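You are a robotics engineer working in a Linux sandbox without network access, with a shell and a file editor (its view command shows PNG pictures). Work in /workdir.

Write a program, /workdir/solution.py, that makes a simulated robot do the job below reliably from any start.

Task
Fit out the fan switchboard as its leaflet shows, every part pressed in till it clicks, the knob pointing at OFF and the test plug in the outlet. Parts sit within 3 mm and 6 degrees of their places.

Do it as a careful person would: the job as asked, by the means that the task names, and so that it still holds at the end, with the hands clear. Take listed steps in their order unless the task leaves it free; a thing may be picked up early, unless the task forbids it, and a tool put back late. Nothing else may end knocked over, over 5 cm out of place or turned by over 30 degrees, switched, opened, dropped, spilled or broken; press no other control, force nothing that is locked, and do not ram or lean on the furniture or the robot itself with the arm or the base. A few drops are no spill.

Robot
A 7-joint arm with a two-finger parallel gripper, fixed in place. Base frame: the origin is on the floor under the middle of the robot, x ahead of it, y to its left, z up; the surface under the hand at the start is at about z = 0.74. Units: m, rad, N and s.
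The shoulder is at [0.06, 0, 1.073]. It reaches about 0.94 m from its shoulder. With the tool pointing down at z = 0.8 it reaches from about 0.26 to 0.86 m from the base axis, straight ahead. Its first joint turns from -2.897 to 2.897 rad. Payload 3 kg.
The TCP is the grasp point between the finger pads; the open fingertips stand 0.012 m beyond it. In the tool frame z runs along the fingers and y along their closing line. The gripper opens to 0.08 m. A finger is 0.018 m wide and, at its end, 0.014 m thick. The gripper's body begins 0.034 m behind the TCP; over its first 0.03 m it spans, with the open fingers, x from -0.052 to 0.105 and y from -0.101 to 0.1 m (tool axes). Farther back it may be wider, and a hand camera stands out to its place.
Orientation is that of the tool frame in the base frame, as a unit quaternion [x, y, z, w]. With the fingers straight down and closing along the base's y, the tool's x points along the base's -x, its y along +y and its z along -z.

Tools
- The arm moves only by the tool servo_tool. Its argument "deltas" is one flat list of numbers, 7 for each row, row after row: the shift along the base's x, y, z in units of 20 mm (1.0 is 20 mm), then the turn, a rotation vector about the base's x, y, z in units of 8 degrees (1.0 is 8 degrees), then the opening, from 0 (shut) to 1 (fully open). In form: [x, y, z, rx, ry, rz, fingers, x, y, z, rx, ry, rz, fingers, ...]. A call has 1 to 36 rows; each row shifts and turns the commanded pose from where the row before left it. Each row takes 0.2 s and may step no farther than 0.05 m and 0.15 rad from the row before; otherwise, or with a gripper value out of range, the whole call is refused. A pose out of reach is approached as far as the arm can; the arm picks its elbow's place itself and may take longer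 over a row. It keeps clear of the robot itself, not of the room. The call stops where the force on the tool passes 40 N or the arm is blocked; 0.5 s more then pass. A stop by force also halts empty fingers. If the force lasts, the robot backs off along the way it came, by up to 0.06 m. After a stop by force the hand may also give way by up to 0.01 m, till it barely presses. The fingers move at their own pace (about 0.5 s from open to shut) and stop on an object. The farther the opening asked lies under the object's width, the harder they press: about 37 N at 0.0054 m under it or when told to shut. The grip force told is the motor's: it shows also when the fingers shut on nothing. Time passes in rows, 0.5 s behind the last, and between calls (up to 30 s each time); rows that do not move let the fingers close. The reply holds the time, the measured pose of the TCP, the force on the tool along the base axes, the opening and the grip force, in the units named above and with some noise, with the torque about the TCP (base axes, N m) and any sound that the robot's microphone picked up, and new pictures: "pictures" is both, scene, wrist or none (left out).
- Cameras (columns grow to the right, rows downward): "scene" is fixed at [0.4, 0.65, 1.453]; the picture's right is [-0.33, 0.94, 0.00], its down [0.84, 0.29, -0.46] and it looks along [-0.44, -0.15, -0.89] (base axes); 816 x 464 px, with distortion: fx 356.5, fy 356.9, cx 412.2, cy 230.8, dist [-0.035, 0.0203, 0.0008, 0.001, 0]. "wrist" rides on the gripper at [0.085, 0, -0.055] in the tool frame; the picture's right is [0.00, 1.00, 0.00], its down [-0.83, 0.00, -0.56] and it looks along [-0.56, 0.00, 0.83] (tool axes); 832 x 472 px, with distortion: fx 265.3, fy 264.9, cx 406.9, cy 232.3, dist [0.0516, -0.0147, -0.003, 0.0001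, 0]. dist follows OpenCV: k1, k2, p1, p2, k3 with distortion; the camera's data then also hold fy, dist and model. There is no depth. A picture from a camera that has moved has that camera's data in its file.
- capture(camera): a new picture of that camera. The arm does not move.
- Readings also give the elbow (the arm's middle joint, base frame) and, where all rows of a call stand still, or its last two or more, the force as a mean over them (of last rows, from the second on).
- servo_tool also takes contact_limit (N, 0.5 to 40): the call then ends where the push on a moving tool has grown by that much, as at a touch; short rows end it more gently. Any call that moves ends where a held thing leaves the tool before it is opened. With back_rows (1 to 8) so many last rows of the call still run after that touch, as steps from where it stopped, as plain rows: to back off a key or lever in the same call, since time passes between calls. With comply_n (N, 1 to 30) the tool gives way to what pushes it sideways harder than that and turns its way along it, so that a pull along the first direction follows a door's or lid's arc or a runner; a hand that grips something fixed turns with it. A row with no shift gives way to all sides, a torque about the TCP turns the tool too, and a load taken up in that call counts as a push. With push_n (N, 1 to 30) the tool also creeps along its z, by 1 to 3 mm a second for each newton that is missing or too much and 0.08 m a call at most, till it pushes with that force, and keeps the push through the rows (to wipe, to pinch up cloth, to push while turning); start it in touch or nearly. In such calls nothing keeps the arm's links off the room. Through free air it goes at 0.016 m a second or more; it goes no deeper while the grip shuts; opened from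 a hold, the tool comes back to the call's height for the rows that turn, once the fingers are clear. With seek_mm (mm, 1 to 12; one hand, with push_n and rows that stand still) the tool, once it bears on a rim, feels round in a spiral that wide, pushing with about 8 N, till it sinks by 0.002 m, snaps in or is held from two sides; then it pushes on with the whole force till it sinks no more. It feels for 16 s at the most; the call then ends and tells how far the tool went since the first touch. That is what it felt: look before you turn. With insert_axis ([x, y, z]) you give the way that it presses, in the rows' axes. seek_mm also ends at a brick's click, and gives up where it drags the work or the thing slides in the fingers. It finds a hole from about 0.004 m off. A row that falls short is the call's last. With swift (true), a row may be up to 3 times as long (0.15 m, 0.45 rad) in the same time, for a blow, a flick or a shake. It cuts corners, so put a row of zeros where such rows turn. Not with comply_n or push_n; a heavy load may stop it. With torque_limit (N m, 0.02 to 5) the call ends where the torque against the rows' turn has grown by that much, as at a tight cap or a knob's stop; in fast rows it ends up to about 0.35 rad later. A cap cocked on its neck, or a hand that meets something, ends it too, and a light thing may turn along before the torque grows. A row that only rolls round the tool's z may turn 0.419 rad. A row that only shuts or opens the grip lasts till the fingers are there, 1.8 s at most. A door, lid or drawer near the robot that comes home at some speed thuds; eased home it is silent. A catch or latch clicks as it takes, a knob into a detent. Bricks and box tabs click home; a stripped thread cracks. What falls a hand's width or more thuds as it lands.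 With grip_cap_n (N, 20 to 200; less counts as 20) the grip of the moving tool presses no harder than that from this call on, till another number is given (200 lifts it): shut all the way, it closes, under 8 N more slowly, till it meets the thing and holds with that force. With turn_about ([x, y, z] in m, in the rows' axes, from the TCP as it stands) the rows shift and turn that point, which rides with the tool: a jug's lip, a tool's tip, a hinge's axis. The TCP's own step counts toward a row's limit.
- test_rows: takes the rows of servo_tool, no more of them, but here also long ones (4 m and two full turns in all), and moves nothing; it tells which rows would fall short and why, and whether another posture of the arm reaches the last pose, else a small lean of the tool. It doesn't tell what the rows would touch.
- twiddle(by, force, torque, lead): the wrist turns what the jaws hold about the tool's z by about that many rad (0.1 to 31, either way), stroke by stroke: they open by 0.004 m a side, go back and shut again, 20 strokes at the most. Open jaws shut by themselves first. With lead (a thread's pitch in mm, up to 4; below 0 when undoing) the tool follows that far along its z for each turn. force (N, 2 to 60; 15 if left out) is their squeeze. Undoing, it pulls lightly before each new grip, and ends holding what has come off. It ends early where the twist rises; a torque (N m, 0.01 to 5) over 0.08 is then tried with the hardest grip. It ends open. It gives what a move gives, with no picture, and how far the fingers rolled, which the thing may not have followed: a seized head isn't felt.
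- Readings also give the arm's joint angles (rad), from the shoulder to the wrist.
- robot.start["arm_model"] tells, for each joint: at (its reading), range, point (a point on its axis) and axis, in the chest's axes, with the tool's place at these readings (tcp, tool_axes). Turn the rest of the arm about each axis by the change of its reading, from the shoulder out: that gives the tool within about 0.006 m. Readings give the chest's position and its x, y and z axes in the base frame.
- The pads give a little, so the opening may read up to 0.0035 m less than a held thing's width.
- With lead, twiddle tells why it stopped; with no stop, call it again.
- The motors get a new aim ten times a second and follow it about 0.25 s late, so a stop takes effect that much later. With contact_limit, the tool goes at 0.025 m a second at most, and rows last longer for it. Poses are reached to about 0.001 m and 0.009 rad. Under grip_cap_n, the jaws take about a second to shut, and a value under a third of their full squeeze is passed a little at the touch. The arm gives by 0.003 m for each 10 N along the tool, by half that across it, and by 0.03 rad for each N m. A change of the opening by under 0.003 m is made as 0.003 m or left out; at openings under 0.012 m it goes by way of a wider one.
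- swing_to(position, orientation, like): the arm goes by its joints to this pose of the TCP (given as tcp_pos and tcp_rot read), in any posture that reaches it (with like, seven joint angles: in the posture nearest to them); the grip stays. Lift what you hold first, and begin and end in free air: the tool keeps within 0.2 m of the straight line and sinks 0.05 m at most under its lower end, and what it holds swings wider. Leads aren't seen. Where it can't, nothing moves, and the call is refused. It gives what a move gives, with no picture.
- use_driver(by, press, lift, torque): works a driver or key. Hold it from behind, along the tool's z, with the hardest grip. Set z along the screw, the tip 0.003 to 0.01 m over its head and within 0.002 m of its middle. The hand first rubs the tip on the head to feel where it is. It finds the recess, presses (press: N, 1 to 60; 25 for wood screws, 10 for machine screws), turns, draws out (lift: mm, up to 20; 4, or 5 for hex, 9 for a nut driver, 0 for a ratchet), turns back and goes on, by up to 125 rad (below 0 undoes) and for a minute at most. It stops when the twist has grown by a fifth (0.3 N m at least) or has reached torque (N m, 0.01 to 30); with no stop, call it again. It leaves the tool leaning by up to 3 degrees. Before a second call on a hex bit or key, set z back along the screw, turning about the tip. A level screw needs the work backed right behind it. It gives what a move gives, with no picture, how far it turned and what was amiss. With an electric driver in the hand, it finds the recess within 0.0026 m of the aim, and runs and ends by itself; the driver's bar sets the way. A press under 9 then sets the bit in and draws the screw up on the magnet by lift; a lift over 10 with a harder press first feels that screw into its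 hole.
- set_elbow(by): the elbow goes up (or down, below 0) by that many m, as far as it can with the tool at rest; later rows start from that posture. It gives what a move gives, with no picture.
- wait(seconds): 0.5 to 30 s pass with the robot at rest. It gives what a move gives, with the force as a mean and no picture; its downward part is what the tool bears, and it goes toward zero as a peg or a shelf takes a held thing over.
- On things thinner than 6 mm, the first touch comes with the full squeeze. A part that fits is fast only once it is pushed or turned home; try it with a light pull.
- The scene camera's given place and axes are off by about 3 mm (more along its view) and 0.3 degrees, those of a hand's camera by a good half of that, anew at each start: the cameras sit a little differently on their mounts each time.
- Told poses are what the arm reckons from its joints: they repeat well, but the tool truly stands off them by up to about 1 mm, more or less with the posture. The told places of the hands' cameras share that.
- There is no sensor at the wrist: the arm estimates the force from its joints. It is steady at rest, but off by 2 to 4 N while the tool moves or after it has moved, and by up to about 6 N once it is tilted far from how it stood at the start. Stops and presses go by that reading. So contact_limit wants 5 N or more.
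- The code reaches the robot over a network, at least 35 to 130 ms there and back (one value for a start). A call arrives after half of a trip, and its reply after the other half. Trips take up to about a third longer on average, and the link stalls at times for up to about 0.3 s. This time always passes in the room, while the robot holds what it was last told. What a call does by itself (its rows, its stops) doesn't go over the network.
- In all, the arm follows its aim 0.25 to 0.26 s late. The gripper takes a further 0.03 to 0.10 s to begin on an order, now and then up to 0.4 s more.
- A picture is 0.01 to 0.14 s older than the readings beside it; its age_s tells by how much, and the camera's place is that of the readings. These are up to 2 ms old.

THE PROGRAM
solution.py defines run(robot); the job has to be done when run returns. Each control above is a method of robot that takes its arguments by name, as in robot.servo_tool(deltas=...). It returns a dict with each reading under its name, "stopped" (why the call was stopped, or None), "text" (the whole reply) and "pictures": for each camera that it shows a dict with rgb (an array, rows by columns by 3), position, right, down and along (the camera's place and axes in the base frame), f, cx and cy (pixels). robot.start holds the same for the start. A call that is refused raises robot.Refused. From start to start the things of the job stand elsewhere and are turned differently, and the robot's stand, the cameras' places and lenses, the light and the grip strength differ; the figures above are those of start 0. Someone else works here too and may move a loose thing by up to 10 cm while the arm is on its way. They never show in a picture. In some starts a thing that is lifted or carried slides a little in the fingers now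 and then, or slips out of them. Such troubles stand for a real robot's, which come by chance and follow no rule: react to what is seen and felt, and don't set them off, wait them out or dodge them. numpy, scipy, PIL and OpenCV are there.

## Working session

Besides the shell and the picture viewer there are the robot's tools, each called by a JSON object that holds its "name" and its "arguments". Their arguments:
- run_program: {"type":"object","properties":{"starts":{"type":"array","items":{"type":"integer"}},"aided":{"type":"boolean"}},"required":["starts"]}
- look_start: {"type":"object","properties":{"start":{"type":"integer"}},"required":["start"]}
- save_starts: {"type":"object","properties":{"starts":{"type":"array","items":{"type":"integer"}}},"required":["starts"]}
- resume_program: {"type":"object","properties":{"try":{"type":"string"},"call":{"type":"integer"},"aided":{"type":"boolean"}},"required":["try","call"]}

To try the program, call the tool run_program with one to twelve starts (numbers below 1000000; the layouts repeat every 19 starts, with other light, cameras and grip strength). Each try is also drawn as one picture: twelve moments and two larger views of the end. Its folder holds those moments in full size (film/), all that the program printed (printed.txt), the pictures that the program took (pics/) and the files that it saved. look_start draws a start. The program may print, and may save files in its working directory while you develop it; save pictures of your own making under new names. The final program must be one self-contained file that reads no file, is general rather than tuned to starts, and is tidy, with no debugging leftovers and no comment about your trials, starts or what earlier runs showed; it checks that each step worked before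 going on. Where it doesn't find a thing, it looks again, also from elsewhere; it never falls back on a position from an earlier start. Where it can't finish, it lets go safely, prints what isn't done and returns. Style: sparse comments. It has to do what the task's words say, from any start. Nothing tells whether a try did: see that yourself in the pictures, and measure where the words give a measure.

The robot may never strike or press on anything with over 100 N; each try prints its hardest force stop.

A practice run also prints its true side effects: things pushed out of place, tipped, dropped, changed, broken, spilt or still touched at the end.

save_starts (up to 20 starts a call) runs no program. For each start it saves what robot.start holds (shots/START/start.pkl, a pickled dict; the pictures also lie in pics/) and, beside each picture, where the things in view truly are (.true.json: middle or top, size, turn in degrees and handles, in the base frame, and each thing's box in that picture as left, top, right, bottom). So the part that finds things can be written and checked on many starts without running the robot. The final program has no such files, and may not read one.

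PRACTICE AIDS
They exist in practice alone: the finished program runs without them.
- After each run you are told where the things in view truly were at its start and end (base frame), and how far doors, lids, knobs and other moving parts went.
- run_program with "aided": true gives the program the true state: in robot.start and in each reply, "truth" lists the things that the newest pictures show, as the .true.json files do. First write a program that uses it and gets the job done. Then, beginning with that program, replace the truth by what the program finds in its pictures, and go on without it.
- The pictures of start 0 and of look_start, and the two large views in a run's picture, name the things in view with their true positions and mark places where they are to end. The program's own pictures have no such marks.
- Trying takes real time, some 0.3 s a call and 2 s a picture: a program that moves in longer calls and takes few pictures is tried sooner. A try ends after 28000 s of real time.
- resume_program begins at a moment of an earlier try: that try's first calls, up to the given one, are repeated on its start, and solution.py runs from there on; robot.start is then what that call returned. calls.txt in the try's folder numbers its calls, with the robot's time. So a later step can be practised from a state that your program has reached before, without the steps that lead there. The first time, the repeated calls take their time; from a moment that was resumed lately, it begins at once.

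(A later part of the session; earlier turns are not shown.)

```bash
cd /workdir; python3 -c "
import json
for s in range(19):
    t=json.load(open(f'shots/{s}/pics/000_scene.true.json'))['things']
    t2=json.load(open(f'shots/{s}/pics/000_wrist.true.json'))['things']
    print(s,[(x['name'][:14],x.get('centre'),x.get('yaw'),x.get('tilt'),x.get('foot_top_z')) for x in t if 'plug' in x['name'] or x.get('tilt')!=0 or 'tray' in x['name'] or 'switchb' in x['name']], set(x['name'] for x in t)^set(x['name'] for x in t2))
print(json.load(open(f'shots/4/pics/000_scene.true.json')))
"
```

```text
0 [('orange test pl', [0.413, 0.664, 0.756], 14.0, 90, [0.733, 0.779]), ('yellow scrap t', [-0.085, 0.395, 0.752], 0.0, 0, [0.74, 0.765]), ('switchboard le', [0.207, 0.783, 0.873], 0.0, 0, [0.74, 1.005])] set()
1 [('orange test pl', [0.403, -0.43, 0.761], -4.0, 0, [0.74, 0.783]), ('yellow scrap t', [0.622, 0.064, 0.752], -135.0, 0, [0.74, 0.765])] set()
2 [('orange test pl', [0.447, 0.532, 0.761], -43.0, 0, [0.74, 0.783]), ('yellow scrap t', [-0.028, 0.658, 0.752], -45.0, 0, [0.74, 0.765])] set()
3 [('orange test pl', [0.548, -0.485, 0.763], -4.0, 5, [0.739, 0.786]), ('yellow scrap t', [0.693, -0.007, 0.752], -135.0, 0, [0.74, 0.765])] set()
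4 [('orange test pl', [0.459, 0.531, 0.761], -76.0, 0, [0.74, 0.783]), ('red t-shirt', [0.509, 0.215, 0.757], None, None, None)] set()
5 [('orange test pl', [0.786, 0.013, 0.762], 165.0, 8, [0.738, 0.787]), ('yellow scrap t', [0.545, 0.485, 0.752], -90.0, 0, [0.74, 0.765])] set()
6 [('orange test pl', [0.396, 0.376, 0.761], 143.0, 0, [0.74, 0.783]), ('yellow scrap t', [-0.028, 0.658, 0.752], -45.0, 0, [0.74, 0.765])] set()
7 [('orange test pl', [0.589, 0.513, 0.763], 104.0, 5, [0.739, 0.787]), ('red t-shirt', [0.651, 0.215, 0.757], None, None, None)] set()
8 [('orange test pl', [0.724, 0.1, 0.763], 59.0, 7, [0.738, 0.788]), ('yellow scrap t', [0.495, 0.535, 0.752], -90.0, 0, [0.74, 0.765])] set()
9 [('orange test pl', [0.491, 0.376, 0.761], -108.0, 0, [0.74, 0.783]), ('yellow scrap t', [0.042, 0.658, 0.752], -45.0, 0, [0.74, 0.765])] set()
10 [('orange test pl', [0.357, 0.74, 0.762], -167.0, 4, [0.739, 0.785]), ('yellow scrap t', [-0.085, 0.495, 0.752], 0.0, 0, [0.74, 0.765])] set()
11 [('black fuse mod', [0.557, -0.013, 0.759], 176.0, 1, [0.74, 0.777]), ('orange test pl', [0.65, 0.062, 0.761], -146.0, 0, [0.74, 0.783]), ('yellow scrap t', [0.395, 0.485, 0.752], -90.0, 0, [0.74, 0.765])] set()
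12 [('orange test pl', [0.439, 0.482, 0.761], -118.0, 0, [0.74, 0.783]), ('red t-shirt', [0.509, 0.285, 0.757], None, None, None)] set()
13 [('orange test pl', [0.458, 0.436, 0.762], -137.0, 4, [0.74, 0.785]), ('yellow scrap t', [-0.028, 0.658, 0.752], -45.0, 0, [0.74, 0.765])] set()
14 [('orange test pl', [0.433, 0.559, 0.761], 50.0, 0, [0.74, 0.783]), ('red t-shirt', [0.474, 0.25, 0.757], None, None, None), ('switchboard le', [0.464, 0.771, 0.873], -46.0, 0, [0.74, 1.005])] set()
15 [('orange test pl', [0.621, -0.046, 0.763], 94.0, 0, [0.742, 0.785]), ('yellow scrap t', [0.445, 0.435, 0.752], -90.0, 0, [0.74, 0.765])] set()
16 [('orange test pl', [0.448, 0.432, 0.761], -102.0, 0, [0.74, 0.783]), ('red t-shirt', [0.545, 0.25, 0.757], None, None, None)] set()
17 [('orange test pl', [0.441, 0.571, 0.761], 141.0, 0, [0.74, 0.783]), ('yellow scrap t', [-0.064, 0.693, 0.752], -45.0, 0, [0.74, 0.765])] set()
18 [('orange test pl', [0.41, 0.445, 0.761], 89.0, 0, [0.74, 0.783]), ('yellow scrap t', [0.007, 0.764, 0.752], -45.0, 0, [0.74, 0.765])] set()
{'time_s': 0.0, 'things': [{'name': 'black fuse module', 'centre': [0.107, 0.603, 0.758], 'size': [0.022, 0.045, 0.036], 'yaw': -138.0, 'tilt': 0, 'foot_top_z': [0.74, 0.776], 'box': [407, 347, 420, 372]}, {'name': 'red lamp module', 'centre': [0.425, 0.408, 0.755], 'size': [0.022, 0.045, 0.031], 'yaw': 178.0, 'tilt': 0, 'foot_top_z': [0.74, 0.771], 'box': [389, 204, 408, 222]}, {'name': 'white switch module', 'centre': [0.053, 0.448, 0.756], 'size': [0.022, 0.045, 0.032], 'yaw': -124.0, 'tilt': 0, 'foot_top_z': [0.74, 0.772], 'box': [477, 323, 492, 346]}, {'name': 'grey regulator module', 'centre': [0.353, 0.285, 0.759], 'size': [0.044, 0.045, 0.039], 'yaw': 123.0, 'tilt': 0, 'foot_top_z': [0.74, 0.779], 'box': [441, 195, 461, 218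]}, {'name': 'white switch module', 'centre': [0.038, 0.556, 0.756], 'size': [0.022, 0.045, 0.032], 'yaw': 102.0, 'tilt': 0, 'foot_top_z': [0.74, 0.772], 'box': [440, 361, 464, 385]}, {'name': 'white outlet module', 'centre': [0.123, 0.39, 0.754], 'size': [0.044, 0.045, 0.029], 'yaw': 85.0, 'tilt': 0, 'foot_top_z': [0.74, 0.769], 'box': [468, 280, 496, 308]}, {'name': 'cover frame', 'centre': [0.302, 0.657, 0.745], 'size': [0.235, 0.095, 0.01], 'yaw': -43.0, 'tilt': 0, 'foot_top_z': [0.74, 0.75], 'box': [312, 257, 373, 360]}, {'name': 'speed knob', 'centre': [0.075, 0.52, 0.749], 'size': [0.024, 0.024, 0.018], 'yaw': -45.0, 'tilt': 0, 'foot_top_z': [0.74, 0.757], 'box': [447, 342, 458, 354]}, {'name': 'orange test plug', 'centre': [0.459, 0.531, 0.761], 'size': [0.038, 0.04, 0.043], 'yaw': -76.0, 'tilt': 0, 'foot_top_z': [0.74, 0.783], 'box': [344, 216, 363, 236]}, {'name': 'red t-shirt', 'centre': [0.509, 0.215, 0.757], 'corners': [[0.323, 0.148, 0.747], [0.459, 0.08, 0.754], [0.67, 0.236, 0.744], [0.635, 0.367, 0.753]], 'top_z': 0.797, 'own_corners': [[0.619, 0.241, 0.757], [0.474, 0.302, 0.753], [0.348, 0.128, 0.761], [0.444, 0.095, 0.784]], 'lies_open': 0.36, 'neck': [0.504, 0.154, 0.741], 'box': [367, 141, 493, 191]}]}
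```

```bash
cd /workdir; mkdir -p dev; cat > dev/base.py <<'EOF'
import numpy as np, cv2, pickle
from scipy.spatial.transform import Rotation as Rot

def Rz(a): return Rot.from_rotvec([0,0,a]).as_matrix()
DOWN = np.diag([-1.,1.,-1.])
def tool_R(yaw, tilt=0.0):
    """yaw: heading the camera looks along; tilt>0 looks farther ahead."""
    return Rz(yaw) @ Rot.from_rotvec([0,-tilt,0]).as_matrix() @ DOWN
CAM = np.array([0.085,0,-0.055])
class Arm:
    def __init__(s, robot):
        s.r=robot; s.last=robot.start; s.grip=1.0; s.n=0
    @property
    def p(s): return np.array(s.last['tcp_pos'],float)
    @property
    def R(s): return Rot.from_quat(s.last['tcp_rot']).as_matrix()
    def move(s,p=None,R=None,grip=None,step=0.04,rstep=0.14,hold=0,**kw):
        p=s.p if p is None else np.array(p,float); R=s.R if R is None else R
        if grip is not None: s.grip=grip
        d=p-s.p; w=Rot.from_matrix(R@s.R.T).as_rotvec()
        n=int(max(1,np.ceil(np.linalg.norm(d)/step),np.ceil(np.linalg.norm(w)/rstep)))
        rows=[list(d/n/0.02)+list(w/n/np.radians(8))+[s.grip]]*n+[[0]*6+[s.grip]]*hold
        for i in range(0,len(rows),36):
            s.last=s.r.servo_tool(deltas=[float(x) for r in rows[i:i+36] for x in r],**kw)
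            if s.last['stopped']: print('STOP',s.last['stopped']); break
        return s.last
    def shot(s,name,cam='wrist'):
        r=s.r.capture(camera=cam)
        pic=dict(r['pictures'][cam]); pic['tcp']=s.p; pic['R']=s.R; pic['truth']=r.get('truth'); pic['opening']=s.last['opening']
        pickle.dump(pic,open(f'{name}.pkl','wb'))
        return pic
    def cam_to(s,c,yaw,tilt,**kw):
        R=tool_R(yaw,tilt); return s.move(np.array(c)-R@CAM,R,**kw)
EOF
cat dev/base.py > solution.py; cat >> solution.py <<'EOF'
def run(robot):
    a=Arm(robot)
    print(robot.start.get('truth'))
    n=np.array([0,-0.893,0.451]); up=np.array([0,0.451,0.893]); c=np.array([0.207,0.753,0.873])
    yaw=np.pi/2; tilt=np.radians(29)
    a.move([0.15,0.48,1.05],tool_R(yaw))
    print(a.last['text'])
    a.cam_to(c+0.24*n+0.03*up,yaw,tilt); print(a.last['text']); a.shot('leaf')
    for i,v in enumerate([0.085,-0.005,-0.075]):
        for j,u in enumerate([-0.135,0,0.135]):
            a.cam_to(c+0.14*n+v*up+[u,0,0],yaw,tilt); a.shot(f'l{i}{j}')
            print(a.last['tcp_pos'],a.last['joint angles'])
    a.move([0.2,0.5,1.0],tool_R(yaw))
    a.cam_to([0.22,0.46,1.05],yaw,np.radians(-34)); a.shot('top'); print(a.last['text'])
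    a.cam_to([0.22,0.46,0.93],yaw,np.radians(-34)); a.shot('top2'); print(a.last['text'])
    r=robot.capture(camera='wrist'); print(r.keys(), r['text'])
EOF
```

```text
(no output)
```

{"name": "run_program", "arguments": {"starts": [0], "aided": true}}

```text
start 0: the program ran to its end; ended at 27 s after 27 calls; force stops 0; side effects: none; picture: runs/002_start0/film.png
truly, at the start (base frame, m): black fuse module middle [0.301, 0.614, 0.758], turned 48.0 degrees; red lamp module middle [0.411, 0.535, 0.755], turned 127.0 degrees; white switch module middle [0.177, 0.364, 0.756], turned -118.0 degrees; grey regulator module middle [0.351, 0.345, 0.759], turned -158.0 degrees; white switch module middle [0.35, 0.273, 0.756], turned 125.0 degrees; white outlet module middle [0.273, 0.346, 0.754], turned -86.0 degrees; cover frame middle [0.101, 0.578, 0.745], turned 18.0 degrees; speed knob middle [0.061, 0.318, 0.749], turned 138.0 degrees; orange test plug middle [0.413, 0.664, 0.756], turned 14.0 degrees; cracked impeller middle [-0.093, 0.57, 0.756], turned 0.0 degrees; yellow scrap tray middle [-0.085, 0.395, 0.752], turned 0.0 degrees; white grille middle [-0.26, 0.385, 0.822], turned 0.0 degrees; exhaust fan leaflet middle [-0.26, 0.769, 0.873], turned 0.0 degrees; switchboard leaflet middle [0.207, 0.783, 0.873], turned 0.0 degrees
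truly, at the end (base frame, m): black fuse module middle [0.301, 0.614, 0.758], turned 48.0 degrees; red lamp module middle [0.411, 0.535, 0.755], turned 127.0 degrees; white switch module middle [0.177, 0.364, 0.756], turned -118.0 degrees; grey regulator module middle [0.351, 0.345, 0.759], turned -158.0 degrees; white switch module middle [0.35, 0.273, 0.756], turned 125.0 degrees; white outlet module middle [0.273, 0.346, 0.754], turned -86.0 degrees; cover frame middle [0.101, 0.578, 0.745], turned 18.0 degrees; speed knob middle [0.061, 0.318, 0.749], turned 138.0 degrees; orange test plug middle [0.413, 0.664, 0.756], turned 14.0 degrees; switchboard leaflet middle [0.207, 0.783, 0.873], turned 0.0 degrees; cracked impeller middle [-0.093, 0.57, 0.756], turned 0.0 degrees; yellow scrap tray middle [-0.085, 0.395, 0.752], turned 0.0 degrees; red t-shirt middle [0.608, 0.462, 0.757], its own corners (two of the hem, then the upper outer ends) [[0.667, 0.558, 0.757], [0.521, 0.499, 0.753], [0.555, 0.287, 0.761], [0.646, 0.331, 0.784]], the middle of its top edge [0.648, 0.416, 0.741], 36% lying open
, 1.005]}]
t: 3.0
tcp_pos: [0.1504, 0.4793, 1.0498]
tcp_rot: [-0.706, 0.708, 0.002, -0.002]
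ft_force: [-2.8, -0.2, -0.6]
torque: [-0.07, -0.23, -0.01]
opening: 0.0801
finger_force: 0.1
joint angles: [0.824, -0.18, 0.543, 2.3, 0.115, 0.998, -0.274]
elbow: [0.038, 0.039, 1.3969]
joints allow a turn about the tool's z of: [2.618, -3.316]
chest position: [-0.0001, -0.0001, 1.073]
chest axes: [[1.0, 0.0, 0.0], [0.0, 1.0, 0.0], [0.0, 0.0, 1.0]]
t: 4.7
tcp_pos: [0.2066, 0.6538, 1.0013]
tcp_rot: [0.685, -0.684, -0.173, -0.18]
ft_force: [-0.5, -0.4, 0.5]
torque: [-0.14, -0.06, -0.18]
opening: 0.0801
finger_force: 0.0
joint angles: [0.838, 0.312, 0.513, 2.082, -0.089, 0.295, -0.201]
elbow: [0.1411, 0.1499, 1.3509]
joints allow a turn about the tool's z of: [2.618, -4.014]
chest position: [-0.0002, -0.0001, 1.073]
chest axes: [[1.0, 0.0, 0.0001], [0.0, 1.0, 0.0], [-0.0001, 0.0, 1.0]]
[0.0722, 0.7673, 1.0045] [1.255, 0.562, 0.339, 1.658, -0.33, 0.463, 0.192]
[0.2062, 0.7672, 1.0061] [1.014, 0.62, 0.424, 1.59, -0.227, 0.485, -0.094]
[0.3419, 0.7679, 1.0055] [0.857, 0.766, 0.463, 1.353, -0.171, 0.611, -0.33]
[0.0733, 0.7268, 0.9242] [1.314, 0.569, 0.229, 1.862, -0.384, 0.23, 0.26]
[0.2072, 0.7264, 0.9244] [0.995, 0.634, 0.389, 1.794, -0.291, 0.276, -0.051]
[0.3417, 0.7262, 0.925] [0.782, 0.763, 0.475, 1.597, -0.201, 0.393, -0.344]
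[0.0719, 0.6956, 0.8622] [1.424, 0.613, 0.094, 1.976, -0.328, 0.052, 0.243]
[0.2071, 0.6952, 0.8621] [1.021, 0.677, 0.319, 1.906, -0.316, 0.106, -0.04]
[0.342, 0.696, 0.8618] [0.737, 0.813, 0.471, 1.712, -0.293, 0.244, -0.302]
t: 25.1
tcp_pos: [0.2202, 0.4994, 0.9577]
tcp_rot: [-0.674, 0.677, -0.21, -0.207]
ft_force: [0.5, 2.0, 0.0]
torque: [-0.22, 0.08, 0.04]
opening: 0.0801
finger_force: 0.0
joint angles: [0.803, 0.48, 0.593, 1.763, -0.346, 1.592, -0.042]
elbow: [0.17, 0.181, 1.3219]
joints allow a turn about the tool's z of: [2.269, -4.014]
chest position: [-0.0001, -0.0002, 1.073]
chest axes: [[1.0, 0.0, 0.0], [0.0, 1.0, 0.0001], [0.0, -0.0001, 1.0]]
t: 26.7
tcp_pos: [0.2192, 0.5003, 0.8359]
tcp_rot: [0.678, -0.675, 0.206, 0.207]
ft_force: [-0.9, 2.9, 0.2]
torque: [-0.27, -0.1, 0.16]
opening: 0.0801
finger_force: 0.0
joint angles: [0.845, 0.677, 0.529, 1.799, -0.44, 1.382, 0.023]
elbow: [0.1969, 0.2169, 1.2751]
joints allow a turn about the tool's z of: [2.269, -4.014]
chest position: [-0.0001, -0.0001, 1.073]
chest axes: [[1.0, 0.0, 0.0], [0.0, 1.0, 0.0], [0.0, 0.0, 1.0]]
dict_keys(['stopped', 'text', 'taken', 'truth', 'pictures']) taken
```

```bash
cd /workdir; ls runs/002_start0 runs/002_start0/pics; cat runs/002_start0/calls.txt | head -8; python3 -c "
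import pickle,cv2,numpy as np
p=pickle.load(open('runs/002_start0/leaf.pkl','rb'))
cv2.imwrite('v/a.png',cv2.resize(p['rgb'][:,:,::-1],None,fx=2,fy=2,interpolation=cv2.INTER_CUBIC))
print(p['truth'])
"
```

```text
runs/002_start0:
calls.txt
film
film.png
l00.pkl
l01.pkl
l02.pkl
l10.pkl
l11.pkl
l12.pkl
l20.pkl
l21.pkl
l22.pkl
leaf.pkl
pics
printed.txt
solution.py
top.pkl
top2.pkl

runs/002_start0/pics:
000_scene.json
000_scene.png
000_wrist.json
000_wrist.png
003_wrist.json
003_wrist.png
006_wrist.json
006_wrist.png
008_wrist.json
008_wrist.png
010_wrist.json
010_wrist.png
013_wrist.json
013_wrist.png
015_wrist.json
015_wrist.png
017_wrist.json
017_wrist.png
020_wrist.json
020_wrist.png
022_wrist.json
022_wrist.png
024_wrist.json
024_wrist.png
028_wrist.json
028_wrist.png
030_wrist.json
030_wrist.png
031_wrist.json
031_wrist.png
1 3.0 s servo_tool
2 4.7 s servo_tool
3 4.8 s capture
4 6.5 s servo_tool
5 6.6 s capture
6 8.0 s servo_tool
7 8.2 s capture
8 9.6 s servo_tool
[{'name': 'black fuse module', 'centre': [0.301, 0.614, 0.758], 'size': [0.022, 0.045, 0.036], 'yaw': 48.0, 'tilt': 0, 'foot_top_z': [0.74, 0.776]}, {'name': 'red lamp module', 'centre': [0.411, 0.535, 0.755], 'size': [0.022, 0.045, 0.031], 'yaw': 127.0, 'tilt': 0, 'foot_top_z': [0.74, 0.771]}, {'name': 'white switch module', 'centre': [0.177, 0.364, 0.756], 'size': [0.022, 0.045, 0.032], 'yaw': -118.0, 'tilt': 0, 'foot_top_z': [0.74, 0.772]}, {'name': 'grey regulator module', 'centre': [0.351, 0.345, 0.759], 'size': [0.044, 0.045, 0.039], 'yaw': -158.0, 'tilt': 0, 'foot_top_z': [0.74, 0.779]}, {'name': 'white switch module', 'centre': [0.35, 0.273, 0.756], 'size': [0.022, 0.045, 0.032], 'yaw': 125.0, 'tilt': 0, 'foot_top_z': [0.74, 0.772]}, {'name': 'white outlet module', 'centre': [0.273, 0.346, 0.754],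 'size': [0.044, 0.045, 0.029], 'yaw': -86.0, 'tilt': 0, 'foot_top_z': [0.74, 0.769]}, {'name': 'cover frame', 'centre': [0.101, 0.578, 0.745], 'size': [0.235, 0.095, 0.01], 'yaw': 18.0, 'tilt': 0, 'foot_top_z': [0.74, 0.75]}, {'name': 'speed knob', 'centre': [0.061, 0.318, 0.749], 'size': [0.024, 0.024, 0.018], 'yaw': 138.0, 'tilt': 0, 'foot_top_z': [0.74, 0.757]}, {'name': 'orange test plug', 'centre': [0.413, 0.664, 0.756], 'size': [0.038, 0.04, 0.043], 'yaw': 14.0, 'tilt': 90, 'foot_top_z': [0.733, 0.779]}, {'name': 'switchboard leaflet', 'centre': [0.207, 0.783, 0.873], 'size': [0.42, 0.193, 0.265], 'yaw': 0.0, 'tilt': 0, 'foot_top_z': [0.74, 1.005]}, {'name': 'cracked impeller', 'centre': [-0.093, 0.57, 0.756], 'size': [0.089, 0.093, 0.032], 'yaw': 0.0, 'tilt': 0, 'foot_top_z': [0.74, 0.772]}]
```

View /workdir/v/a.png

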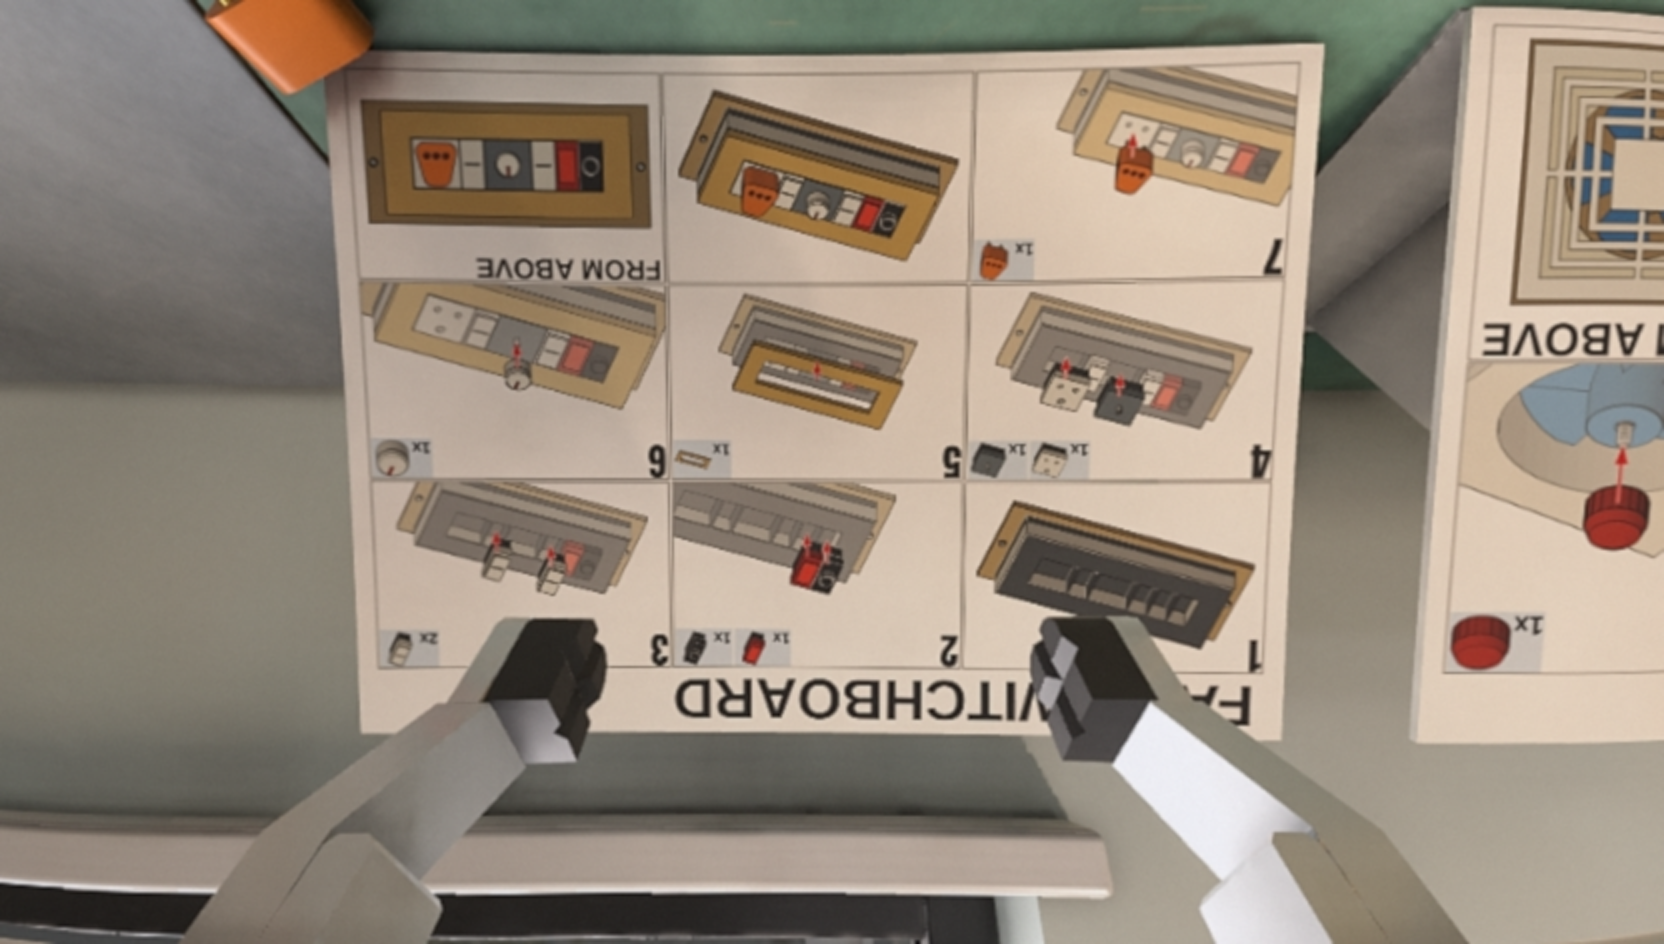

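```bash
cd /workdir; python3 -c "
import pickle,cv2,numpy as np
rows=[]
for i in range(3):
    row=[]
    for j in range(3):
        p=pickle.load(open(f'runs/002_start0/l{i}{j}.pkl','rb'))
        im=p['rgb'][::-1,::-1,::-1]
        row.append(cv2.resize(im[140:380,265:585],None,fx=1.9,fy=1.9,interpolation=cv2.INTER_CUBIC))
    rows.append(np.hstack(row))
cv2.imwrite('v/a.png',np.vstack(rows))
a=[cv2.resize(pickle.load(open(f'runs/002_start0/{n}.pkl','rb'))['rgb'][::-1,::-1,::-1],None,fx=1.7,fy=1.7,interpolation=cv2.INTER_CUBIC) for n in ['top','top2']]
cv2.imwrite('v/b.png',np.vstack(a))
"
```

```text
(no output)
```

View /workdir/v/a.png

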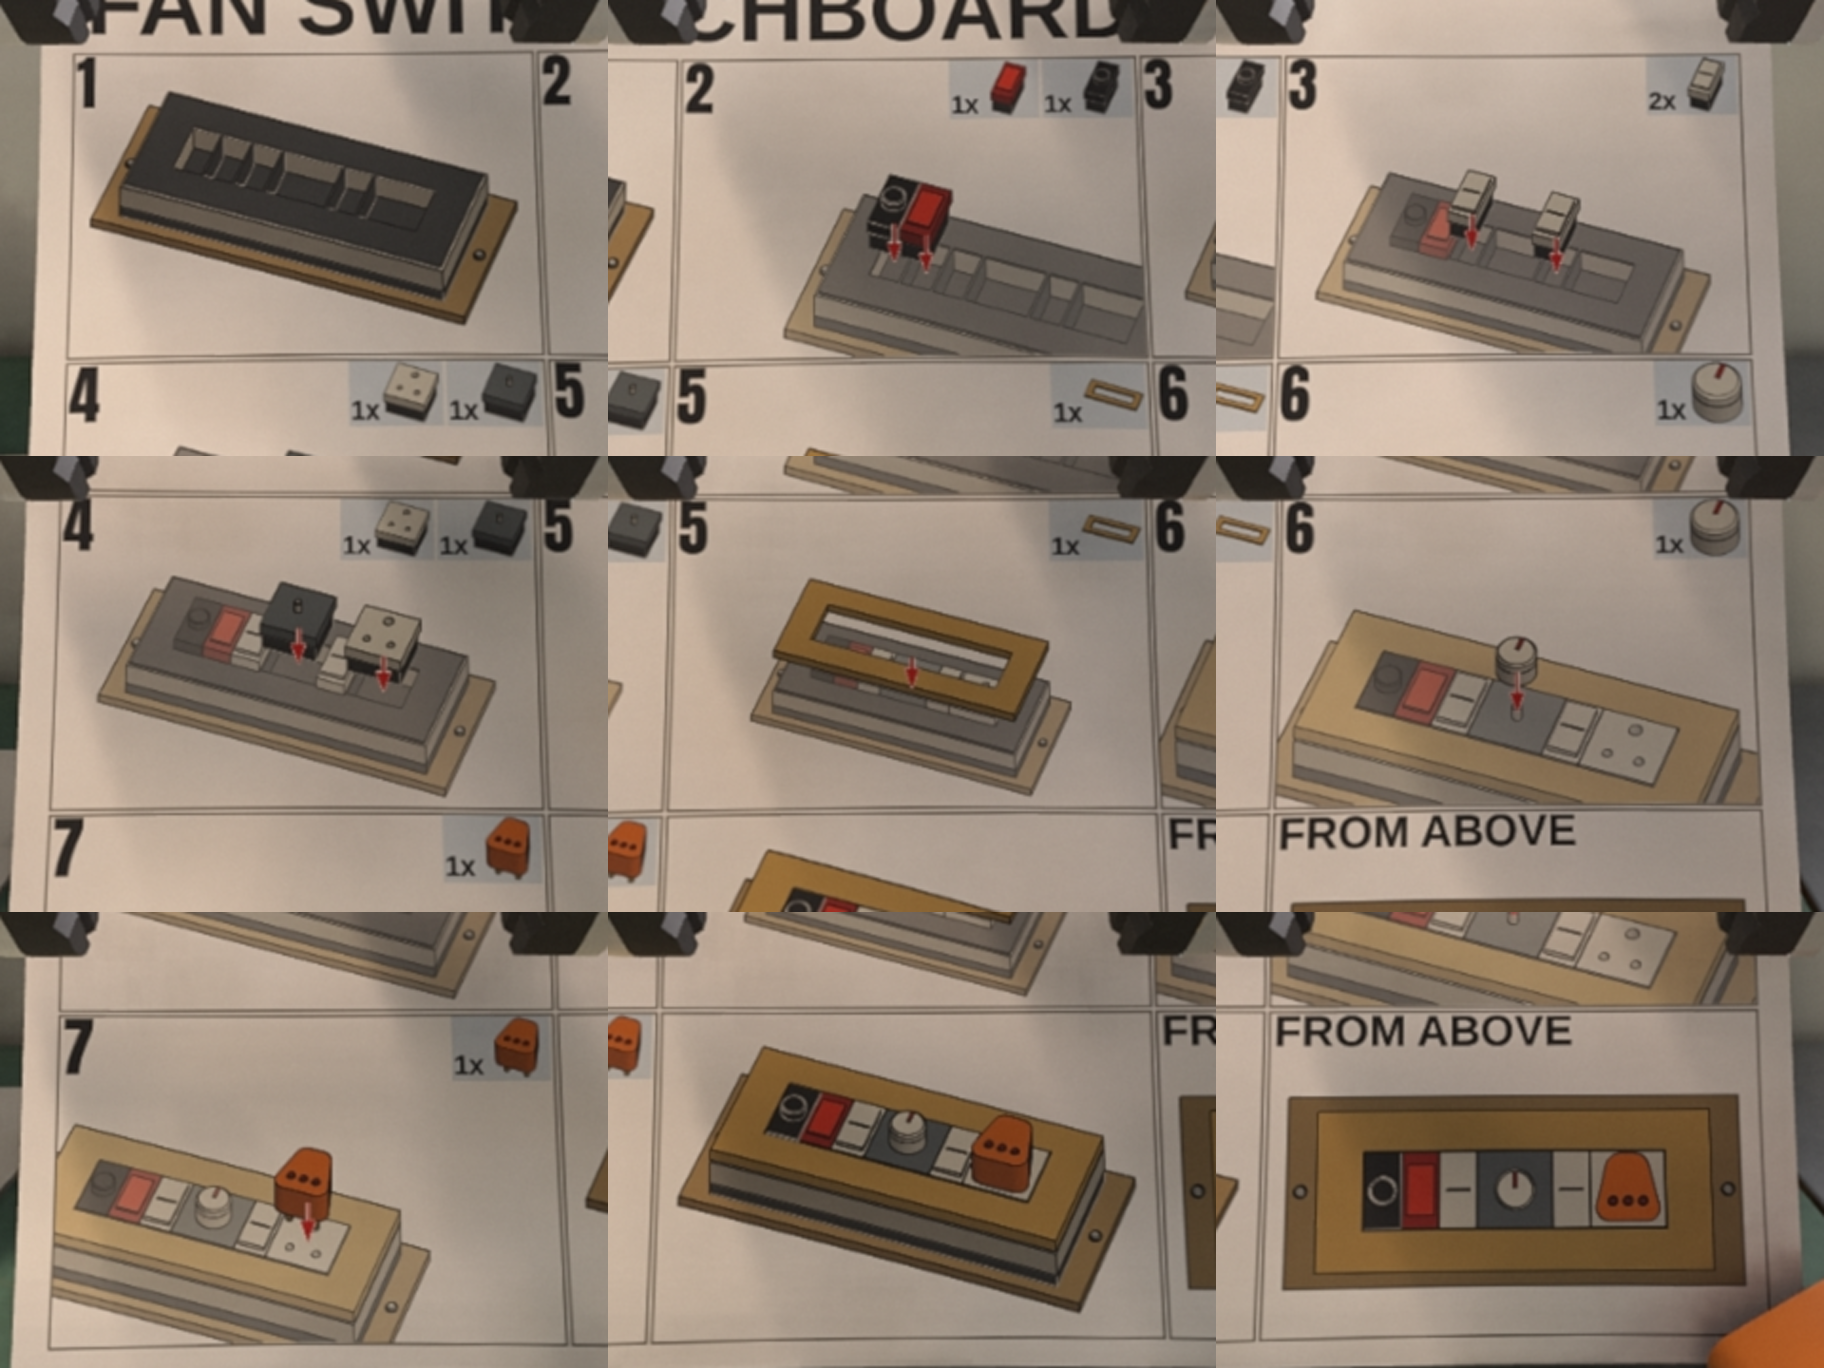

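View /workdir/v/b.png

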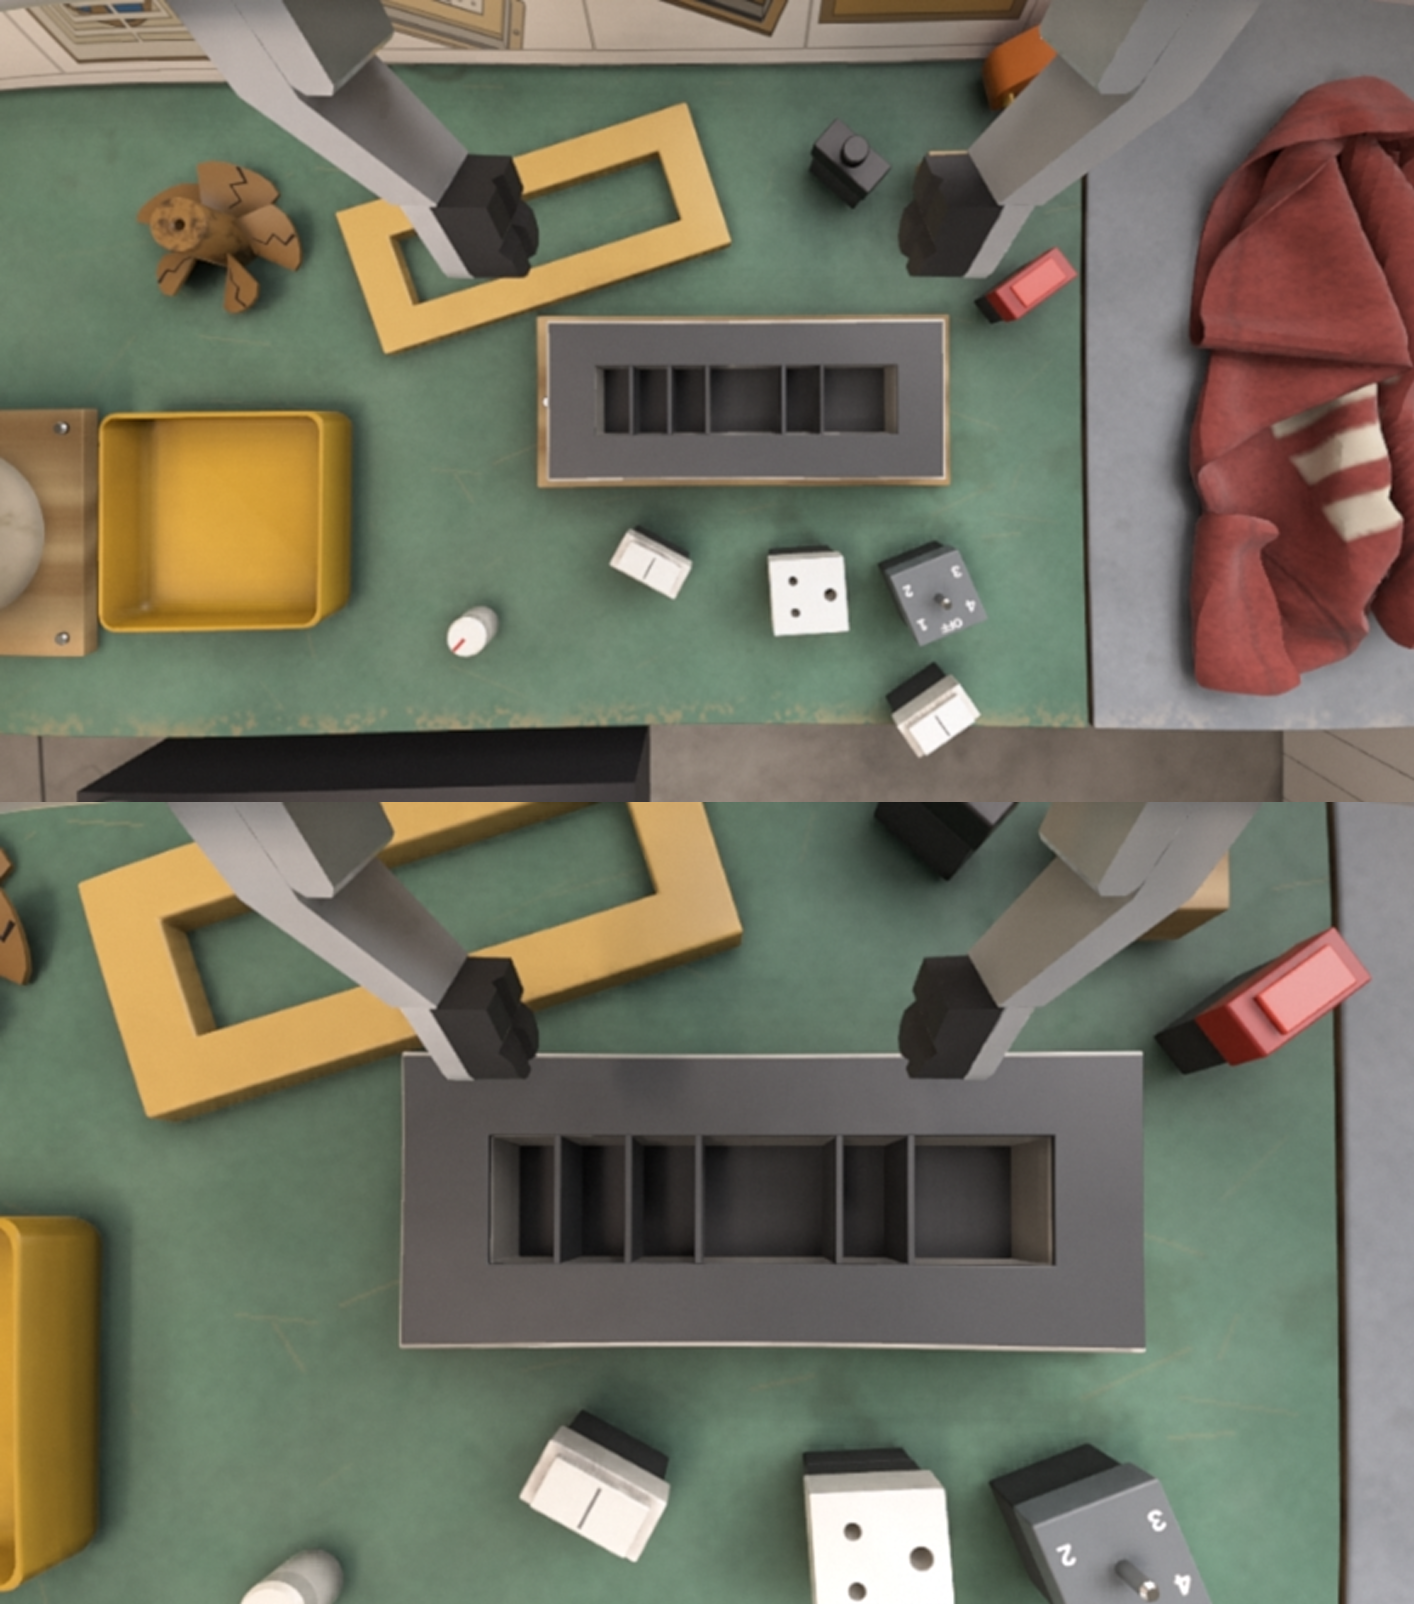

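```bash
cd /workdir; cat dev/base.py > solution.py; cat >> solution.py <<'EOF'
def look(a,pt,yaw,tilt,dist,name):
    R=tool_R(yaw,np.radians(tilt)); al=R@np.array([-0.56,0,0.8284])
    c=np.array(pt)-al*dist
    p=c-R@CAM
    a.move(p,R); a.move(p,R,hold=1)
    a.shot(name); print(name,np.round(p,4),a.last['tcp_pos'],a.last['joint angles'])
def run(robot):
    a=Arm(robot)
    T=[t for t in robot.start['truth']]
    a.move([0.15,0.48,1.0],tool_R(np.pi/2))
    k=0
    for yaw in [0,45,90,135,180,225]:
        for tilt,dist in [(0,0.17),(-30,0.16)]:
            if yaw>200 and tilt<0: continue
            look(a,[0.225,0.465,0.785],np.radians(yaw),tilt,dist,f'board{k}'); k+=1
    a.move([0.225,0.465,0.9],tool_R(np.pi))
    for i,t in enumerate(T):
        if not any(w in t['name'] for w in ['module','knob','frame']): continue
        c=np.array(t['centre']); c[2]=0.76
        for j,yaw in enumerate([180,120,60,0] if i%2==0 else [0,60,120,180]):
            look(a,c,np.radians(yaw),0,0.145 if 'frame' not in t['name'] else 0.17,f'p{i}_{j}')
    for j,yaw in enumerate([180,120,60,0]):
        look(a,[0.39,0.60,0.76],np.radians(yaw),0,0.2,f'plug_{j}')
EOF
```

```text
(no output)
```

{"name": "run_program", "arguments": {"starts": [0], "aided": true}}

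```text
start 0: the program ran to its end; ended at 163 s after 143 calls; force stops 0; side effects: none; picture: runs/003_start0/film.png
truly, at the start (base frame, m): black fuse module middle [0.301, 0.614, 0.758], turned 48.0 degrees; red lamp module middle [0.411, 0.535, 0.755], turned 127.0 degrees; white switch module middle [0.177, 0.364, 0.756], turned -118.0 degrees; grey regulator module middle [0.351, 0.345, 0.759], turned -158.0 degrees; white switch module middle [0.35, 0.273, 0.756], turned 125.0 degrees; white outlet module middle [0.273, 0.346, 0.754], turned -86.0 degrees; cover frame middle [0.101, 0.578, 0.745], turned 18.0 degrees; speed knob middle [0.061, 0.318, 0.749], turned 138.0 degrees; orange test plug middle [0.413, 0.664, 0.756], turned 14.0 degrees; cracked impeller middle [-0.093, 0.57, 0.756], turned 0.0 degrees; yellow scrap tray middle [-0.085, 0.395, 0.752], turned 0.0 degrees; white grille middle [-0.26, 0.385, 0.822], turned 0.0 degrees; exhaust fan leaflet middle [-0.26, 0.769, 0.873], turned 0.0 degrees; switchboard leaflet middle [0.207, 0.783, 0.873], turned 0.0 degrees
truly, at the end (base frame, m): black fuse module middle [0.301, 0.614, 0.758], turned 48.0 degrees; red lamp module middle [0.411, 0.535, 0.755], turned 127.0 degrees; grey regulator module middle [0.351, 0.345, 0.759], turned -158.0 degrees; white switch module middle [0.35, 0.273, 0.756], turned 125.0 degrees; white outlet module middle [0.273, 0.346, 0.754], turned -86.0 degrees; cover frame middle [0.101, 0.578, 0.745], turned 18.0 degrees; speed knob middle [0.061, 0.318, 0.749], turned 138.0 degrees; orange test plug middle [0.413, 0.664, 0.756], turned 14.0 degrees; switchboard leaflet middle [0.207, 0.783, 0.873], turned 0.0 degrees; red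 t-shirt middle [0.608, 0.462, 0.757], its own corners (two of the hem, then the upper outer ends) [[0.667, 0.558, 0.757], [0.521, 0.499, 0.753], [0.555, 0.287, 0.761], [0.646, 0.331, 0.784]], the middle of its top edge [0.648, 0.416, 0.741], 36% lying open
3_0 [0.3548 0.345  0.8251] [0.3544, 0.3445, 0.8248] [0.525, 0.243, 0.304, 2.548, -0.208, 0.365, 1.016]
p3_1 [0.3529 0.3483 0.8251] [0.3527, 0.3486, 0.8258] [0.335, 0.267, 0.483, 2.532, -0.328, 0.391, 0.066]
p3_2 [0.3491 0.3483 0.8251] [0.3489, 0.3488, 0.8256] [0.136, 0.302, 0.665, 2.532, -0.48, 0.41, -0.866]
p3_3 [0.3472 0.345  0.8251] [0.3467, 0.3453, 0.8257] [-0.105, 0.375, 0.874, 2.525, -0.677, 0.459, -1.778]
p4_0 [0.3462 0.273  0.8251] [0.3469, 0.2731, 0.8257] [-0.325, 0.243, 0.96, 2.702, -0.611, 0.356, -1.939]
p4_1 [0.3481 0.2763 0.8251] [0.3482, 0.2766, 0.8247] [-0.094, 0.192, 0.766, 2.707, -0.429, 0.321, -1.025]
p4_2 [0.3519 0.2763 0.8251] [0.352, 0.2755, 0.8247] [0.11, 0.164, 0.581, 2.71, -0.297, 0.305, -0.08]
p4_3 [0.3538 0.273  0.8251] [0.3545, 0.273, 0.8246] [0.288, 0.147, 0.417, 2.71, -0.201, 0.305, 0.885]
p5_0 [0.2768 0.346  0.8251] [0.2775, 0.3454, 0.8256] [0.48, 0.164, 0.478, 2.688, -0.239, 0.318, 1.176]
p5_1 [0.2749 0.3493 0.8251] [0.2748, 0.3495, 0.8246] [0.314, 0.194, 0.632, 2.677, -0.353, 0.326, 0.229]
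p5_2 [0.2711 0.3493 0.8251] [0.2706, 0.3496, 0.8251] [0.082, 0.239, 0.841, 2.669, -0.524, 0.363, -0.689]
p5_3 [0.2692 0.346  0.8251] [0.269, 0.3462, 0.8245] [-0.126, 0.312, 1.009, 2.663, -0.735, 0.401, -1.585]
p6_0 [0.1112 0.578  0.8458] [0.1115, 0.5779, 0.8461] [0.627, 0.667, 0.873, 2.063, -0.764, 0.763, -1.166]
p6_1 [0.1061 0.5692 0.8458] [0.1058, 0.5694, 0.8464] [0.777, 0.548, 0.709, 2.115, -0.576, 0.674, -0.222]
p6_2 [0.0959 0.5692 0.8458] [0.0957, 0.5689, 0.8454] [0.979, 0.482, 0.52, 2.131, -0.403, 0.625, 0.735]
p6_3 [0.0908 0.578  0.8458] [0.0901, 0.5785, 0.8453] [1.19, 0.461, 0.325, 2.108, -0.25, 0.607, 1.686]
p7_0 [0.0648 0.318  0.8251] [0.0643, 0.3182, 0.8252] [1.117, -0.037, 0.464, 2.969, 0.068, 0.211, 1.518]
p7_1 [0.0629 0.3213 0.8251] [0.0632, 0.3208, 0.8253] [1.164, -0.031, 0.417, 2.962, 0.077, 0.209, 0.461]
p7_2 [0.0591 0.3213 0.8251] [0.059, 0.3215, 0.8254] [1.203, -0.031, 0.387, 2.962, 0.051, 0.208, -0.55]
p7_3 [0.0572 0.318  0.8251] [0.0572, 0.318, 0.8247] [1.253, -0.033, 0.344, 2.971, 0.063, 0.204, -1.606]
plug_0 [0.417  0.6    0.8707] [0.4164, 0.6006, 0.8714] [0.941, 0.689, 0.112, 1.592, -0.093, 0.86, -2.054]
plug_1 [0.4035 0.5766 0.8707] [0.4032, 0.5764, 0.8702] [1.107, 0.614, -0.082, 1.724, 0.061, 0.806, -1.096]
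plug_2 [0.3765 0.5766 0.8707] [0.3759, 0.5765, 0.8705] [1.311, 0.595, -0.265, 1.782, 0.202, 0.794, -0.101]
plug_3 [0.363  0.6    0.8707] [0.3633, 0.6, 0.8712] [1.487, 0.668, -0.442, 1.707, 0.361, 0.846, 0.885]
```

```bash
cd /workdir; python3 -c "
import pickle,cv2,numpy as np
rows=[]
for i in [0,1,2,3,5,7]:
    row=[]
    for j in range(4):
        p=pickle.load(open(f'runs/003_start0/p{i}_{j}.pkl','rb'))
        im=p['rgb'][::-1,::-1,::-1]
        row.append(cv2.resize(im[240-60:240+50,425-65:425+65],None,fx=3,fy=3,interpolation=cv2.INTER_CUBIC))
    rows.append(np.hstack(row))
cv2.imwrite('v/a.png',np.vstack(rows))
a=[cv2.resize(pickle.load(open(f'runs/003_start0/{n}.pkl','rb'))['rgb'][::-1,::-1,::-1][60:440,175:675],None,fx=1.7,fy=1.7,interpolation=cv2.INTER_CUBIC) for n in ['board0','board4','p6_2','plug_0']]
cv2.imwrite('v/b.png',np.vstack([np.hstack(a[:2]),np.hstack(a[2:])]))
"
```

```text
(no output)
```

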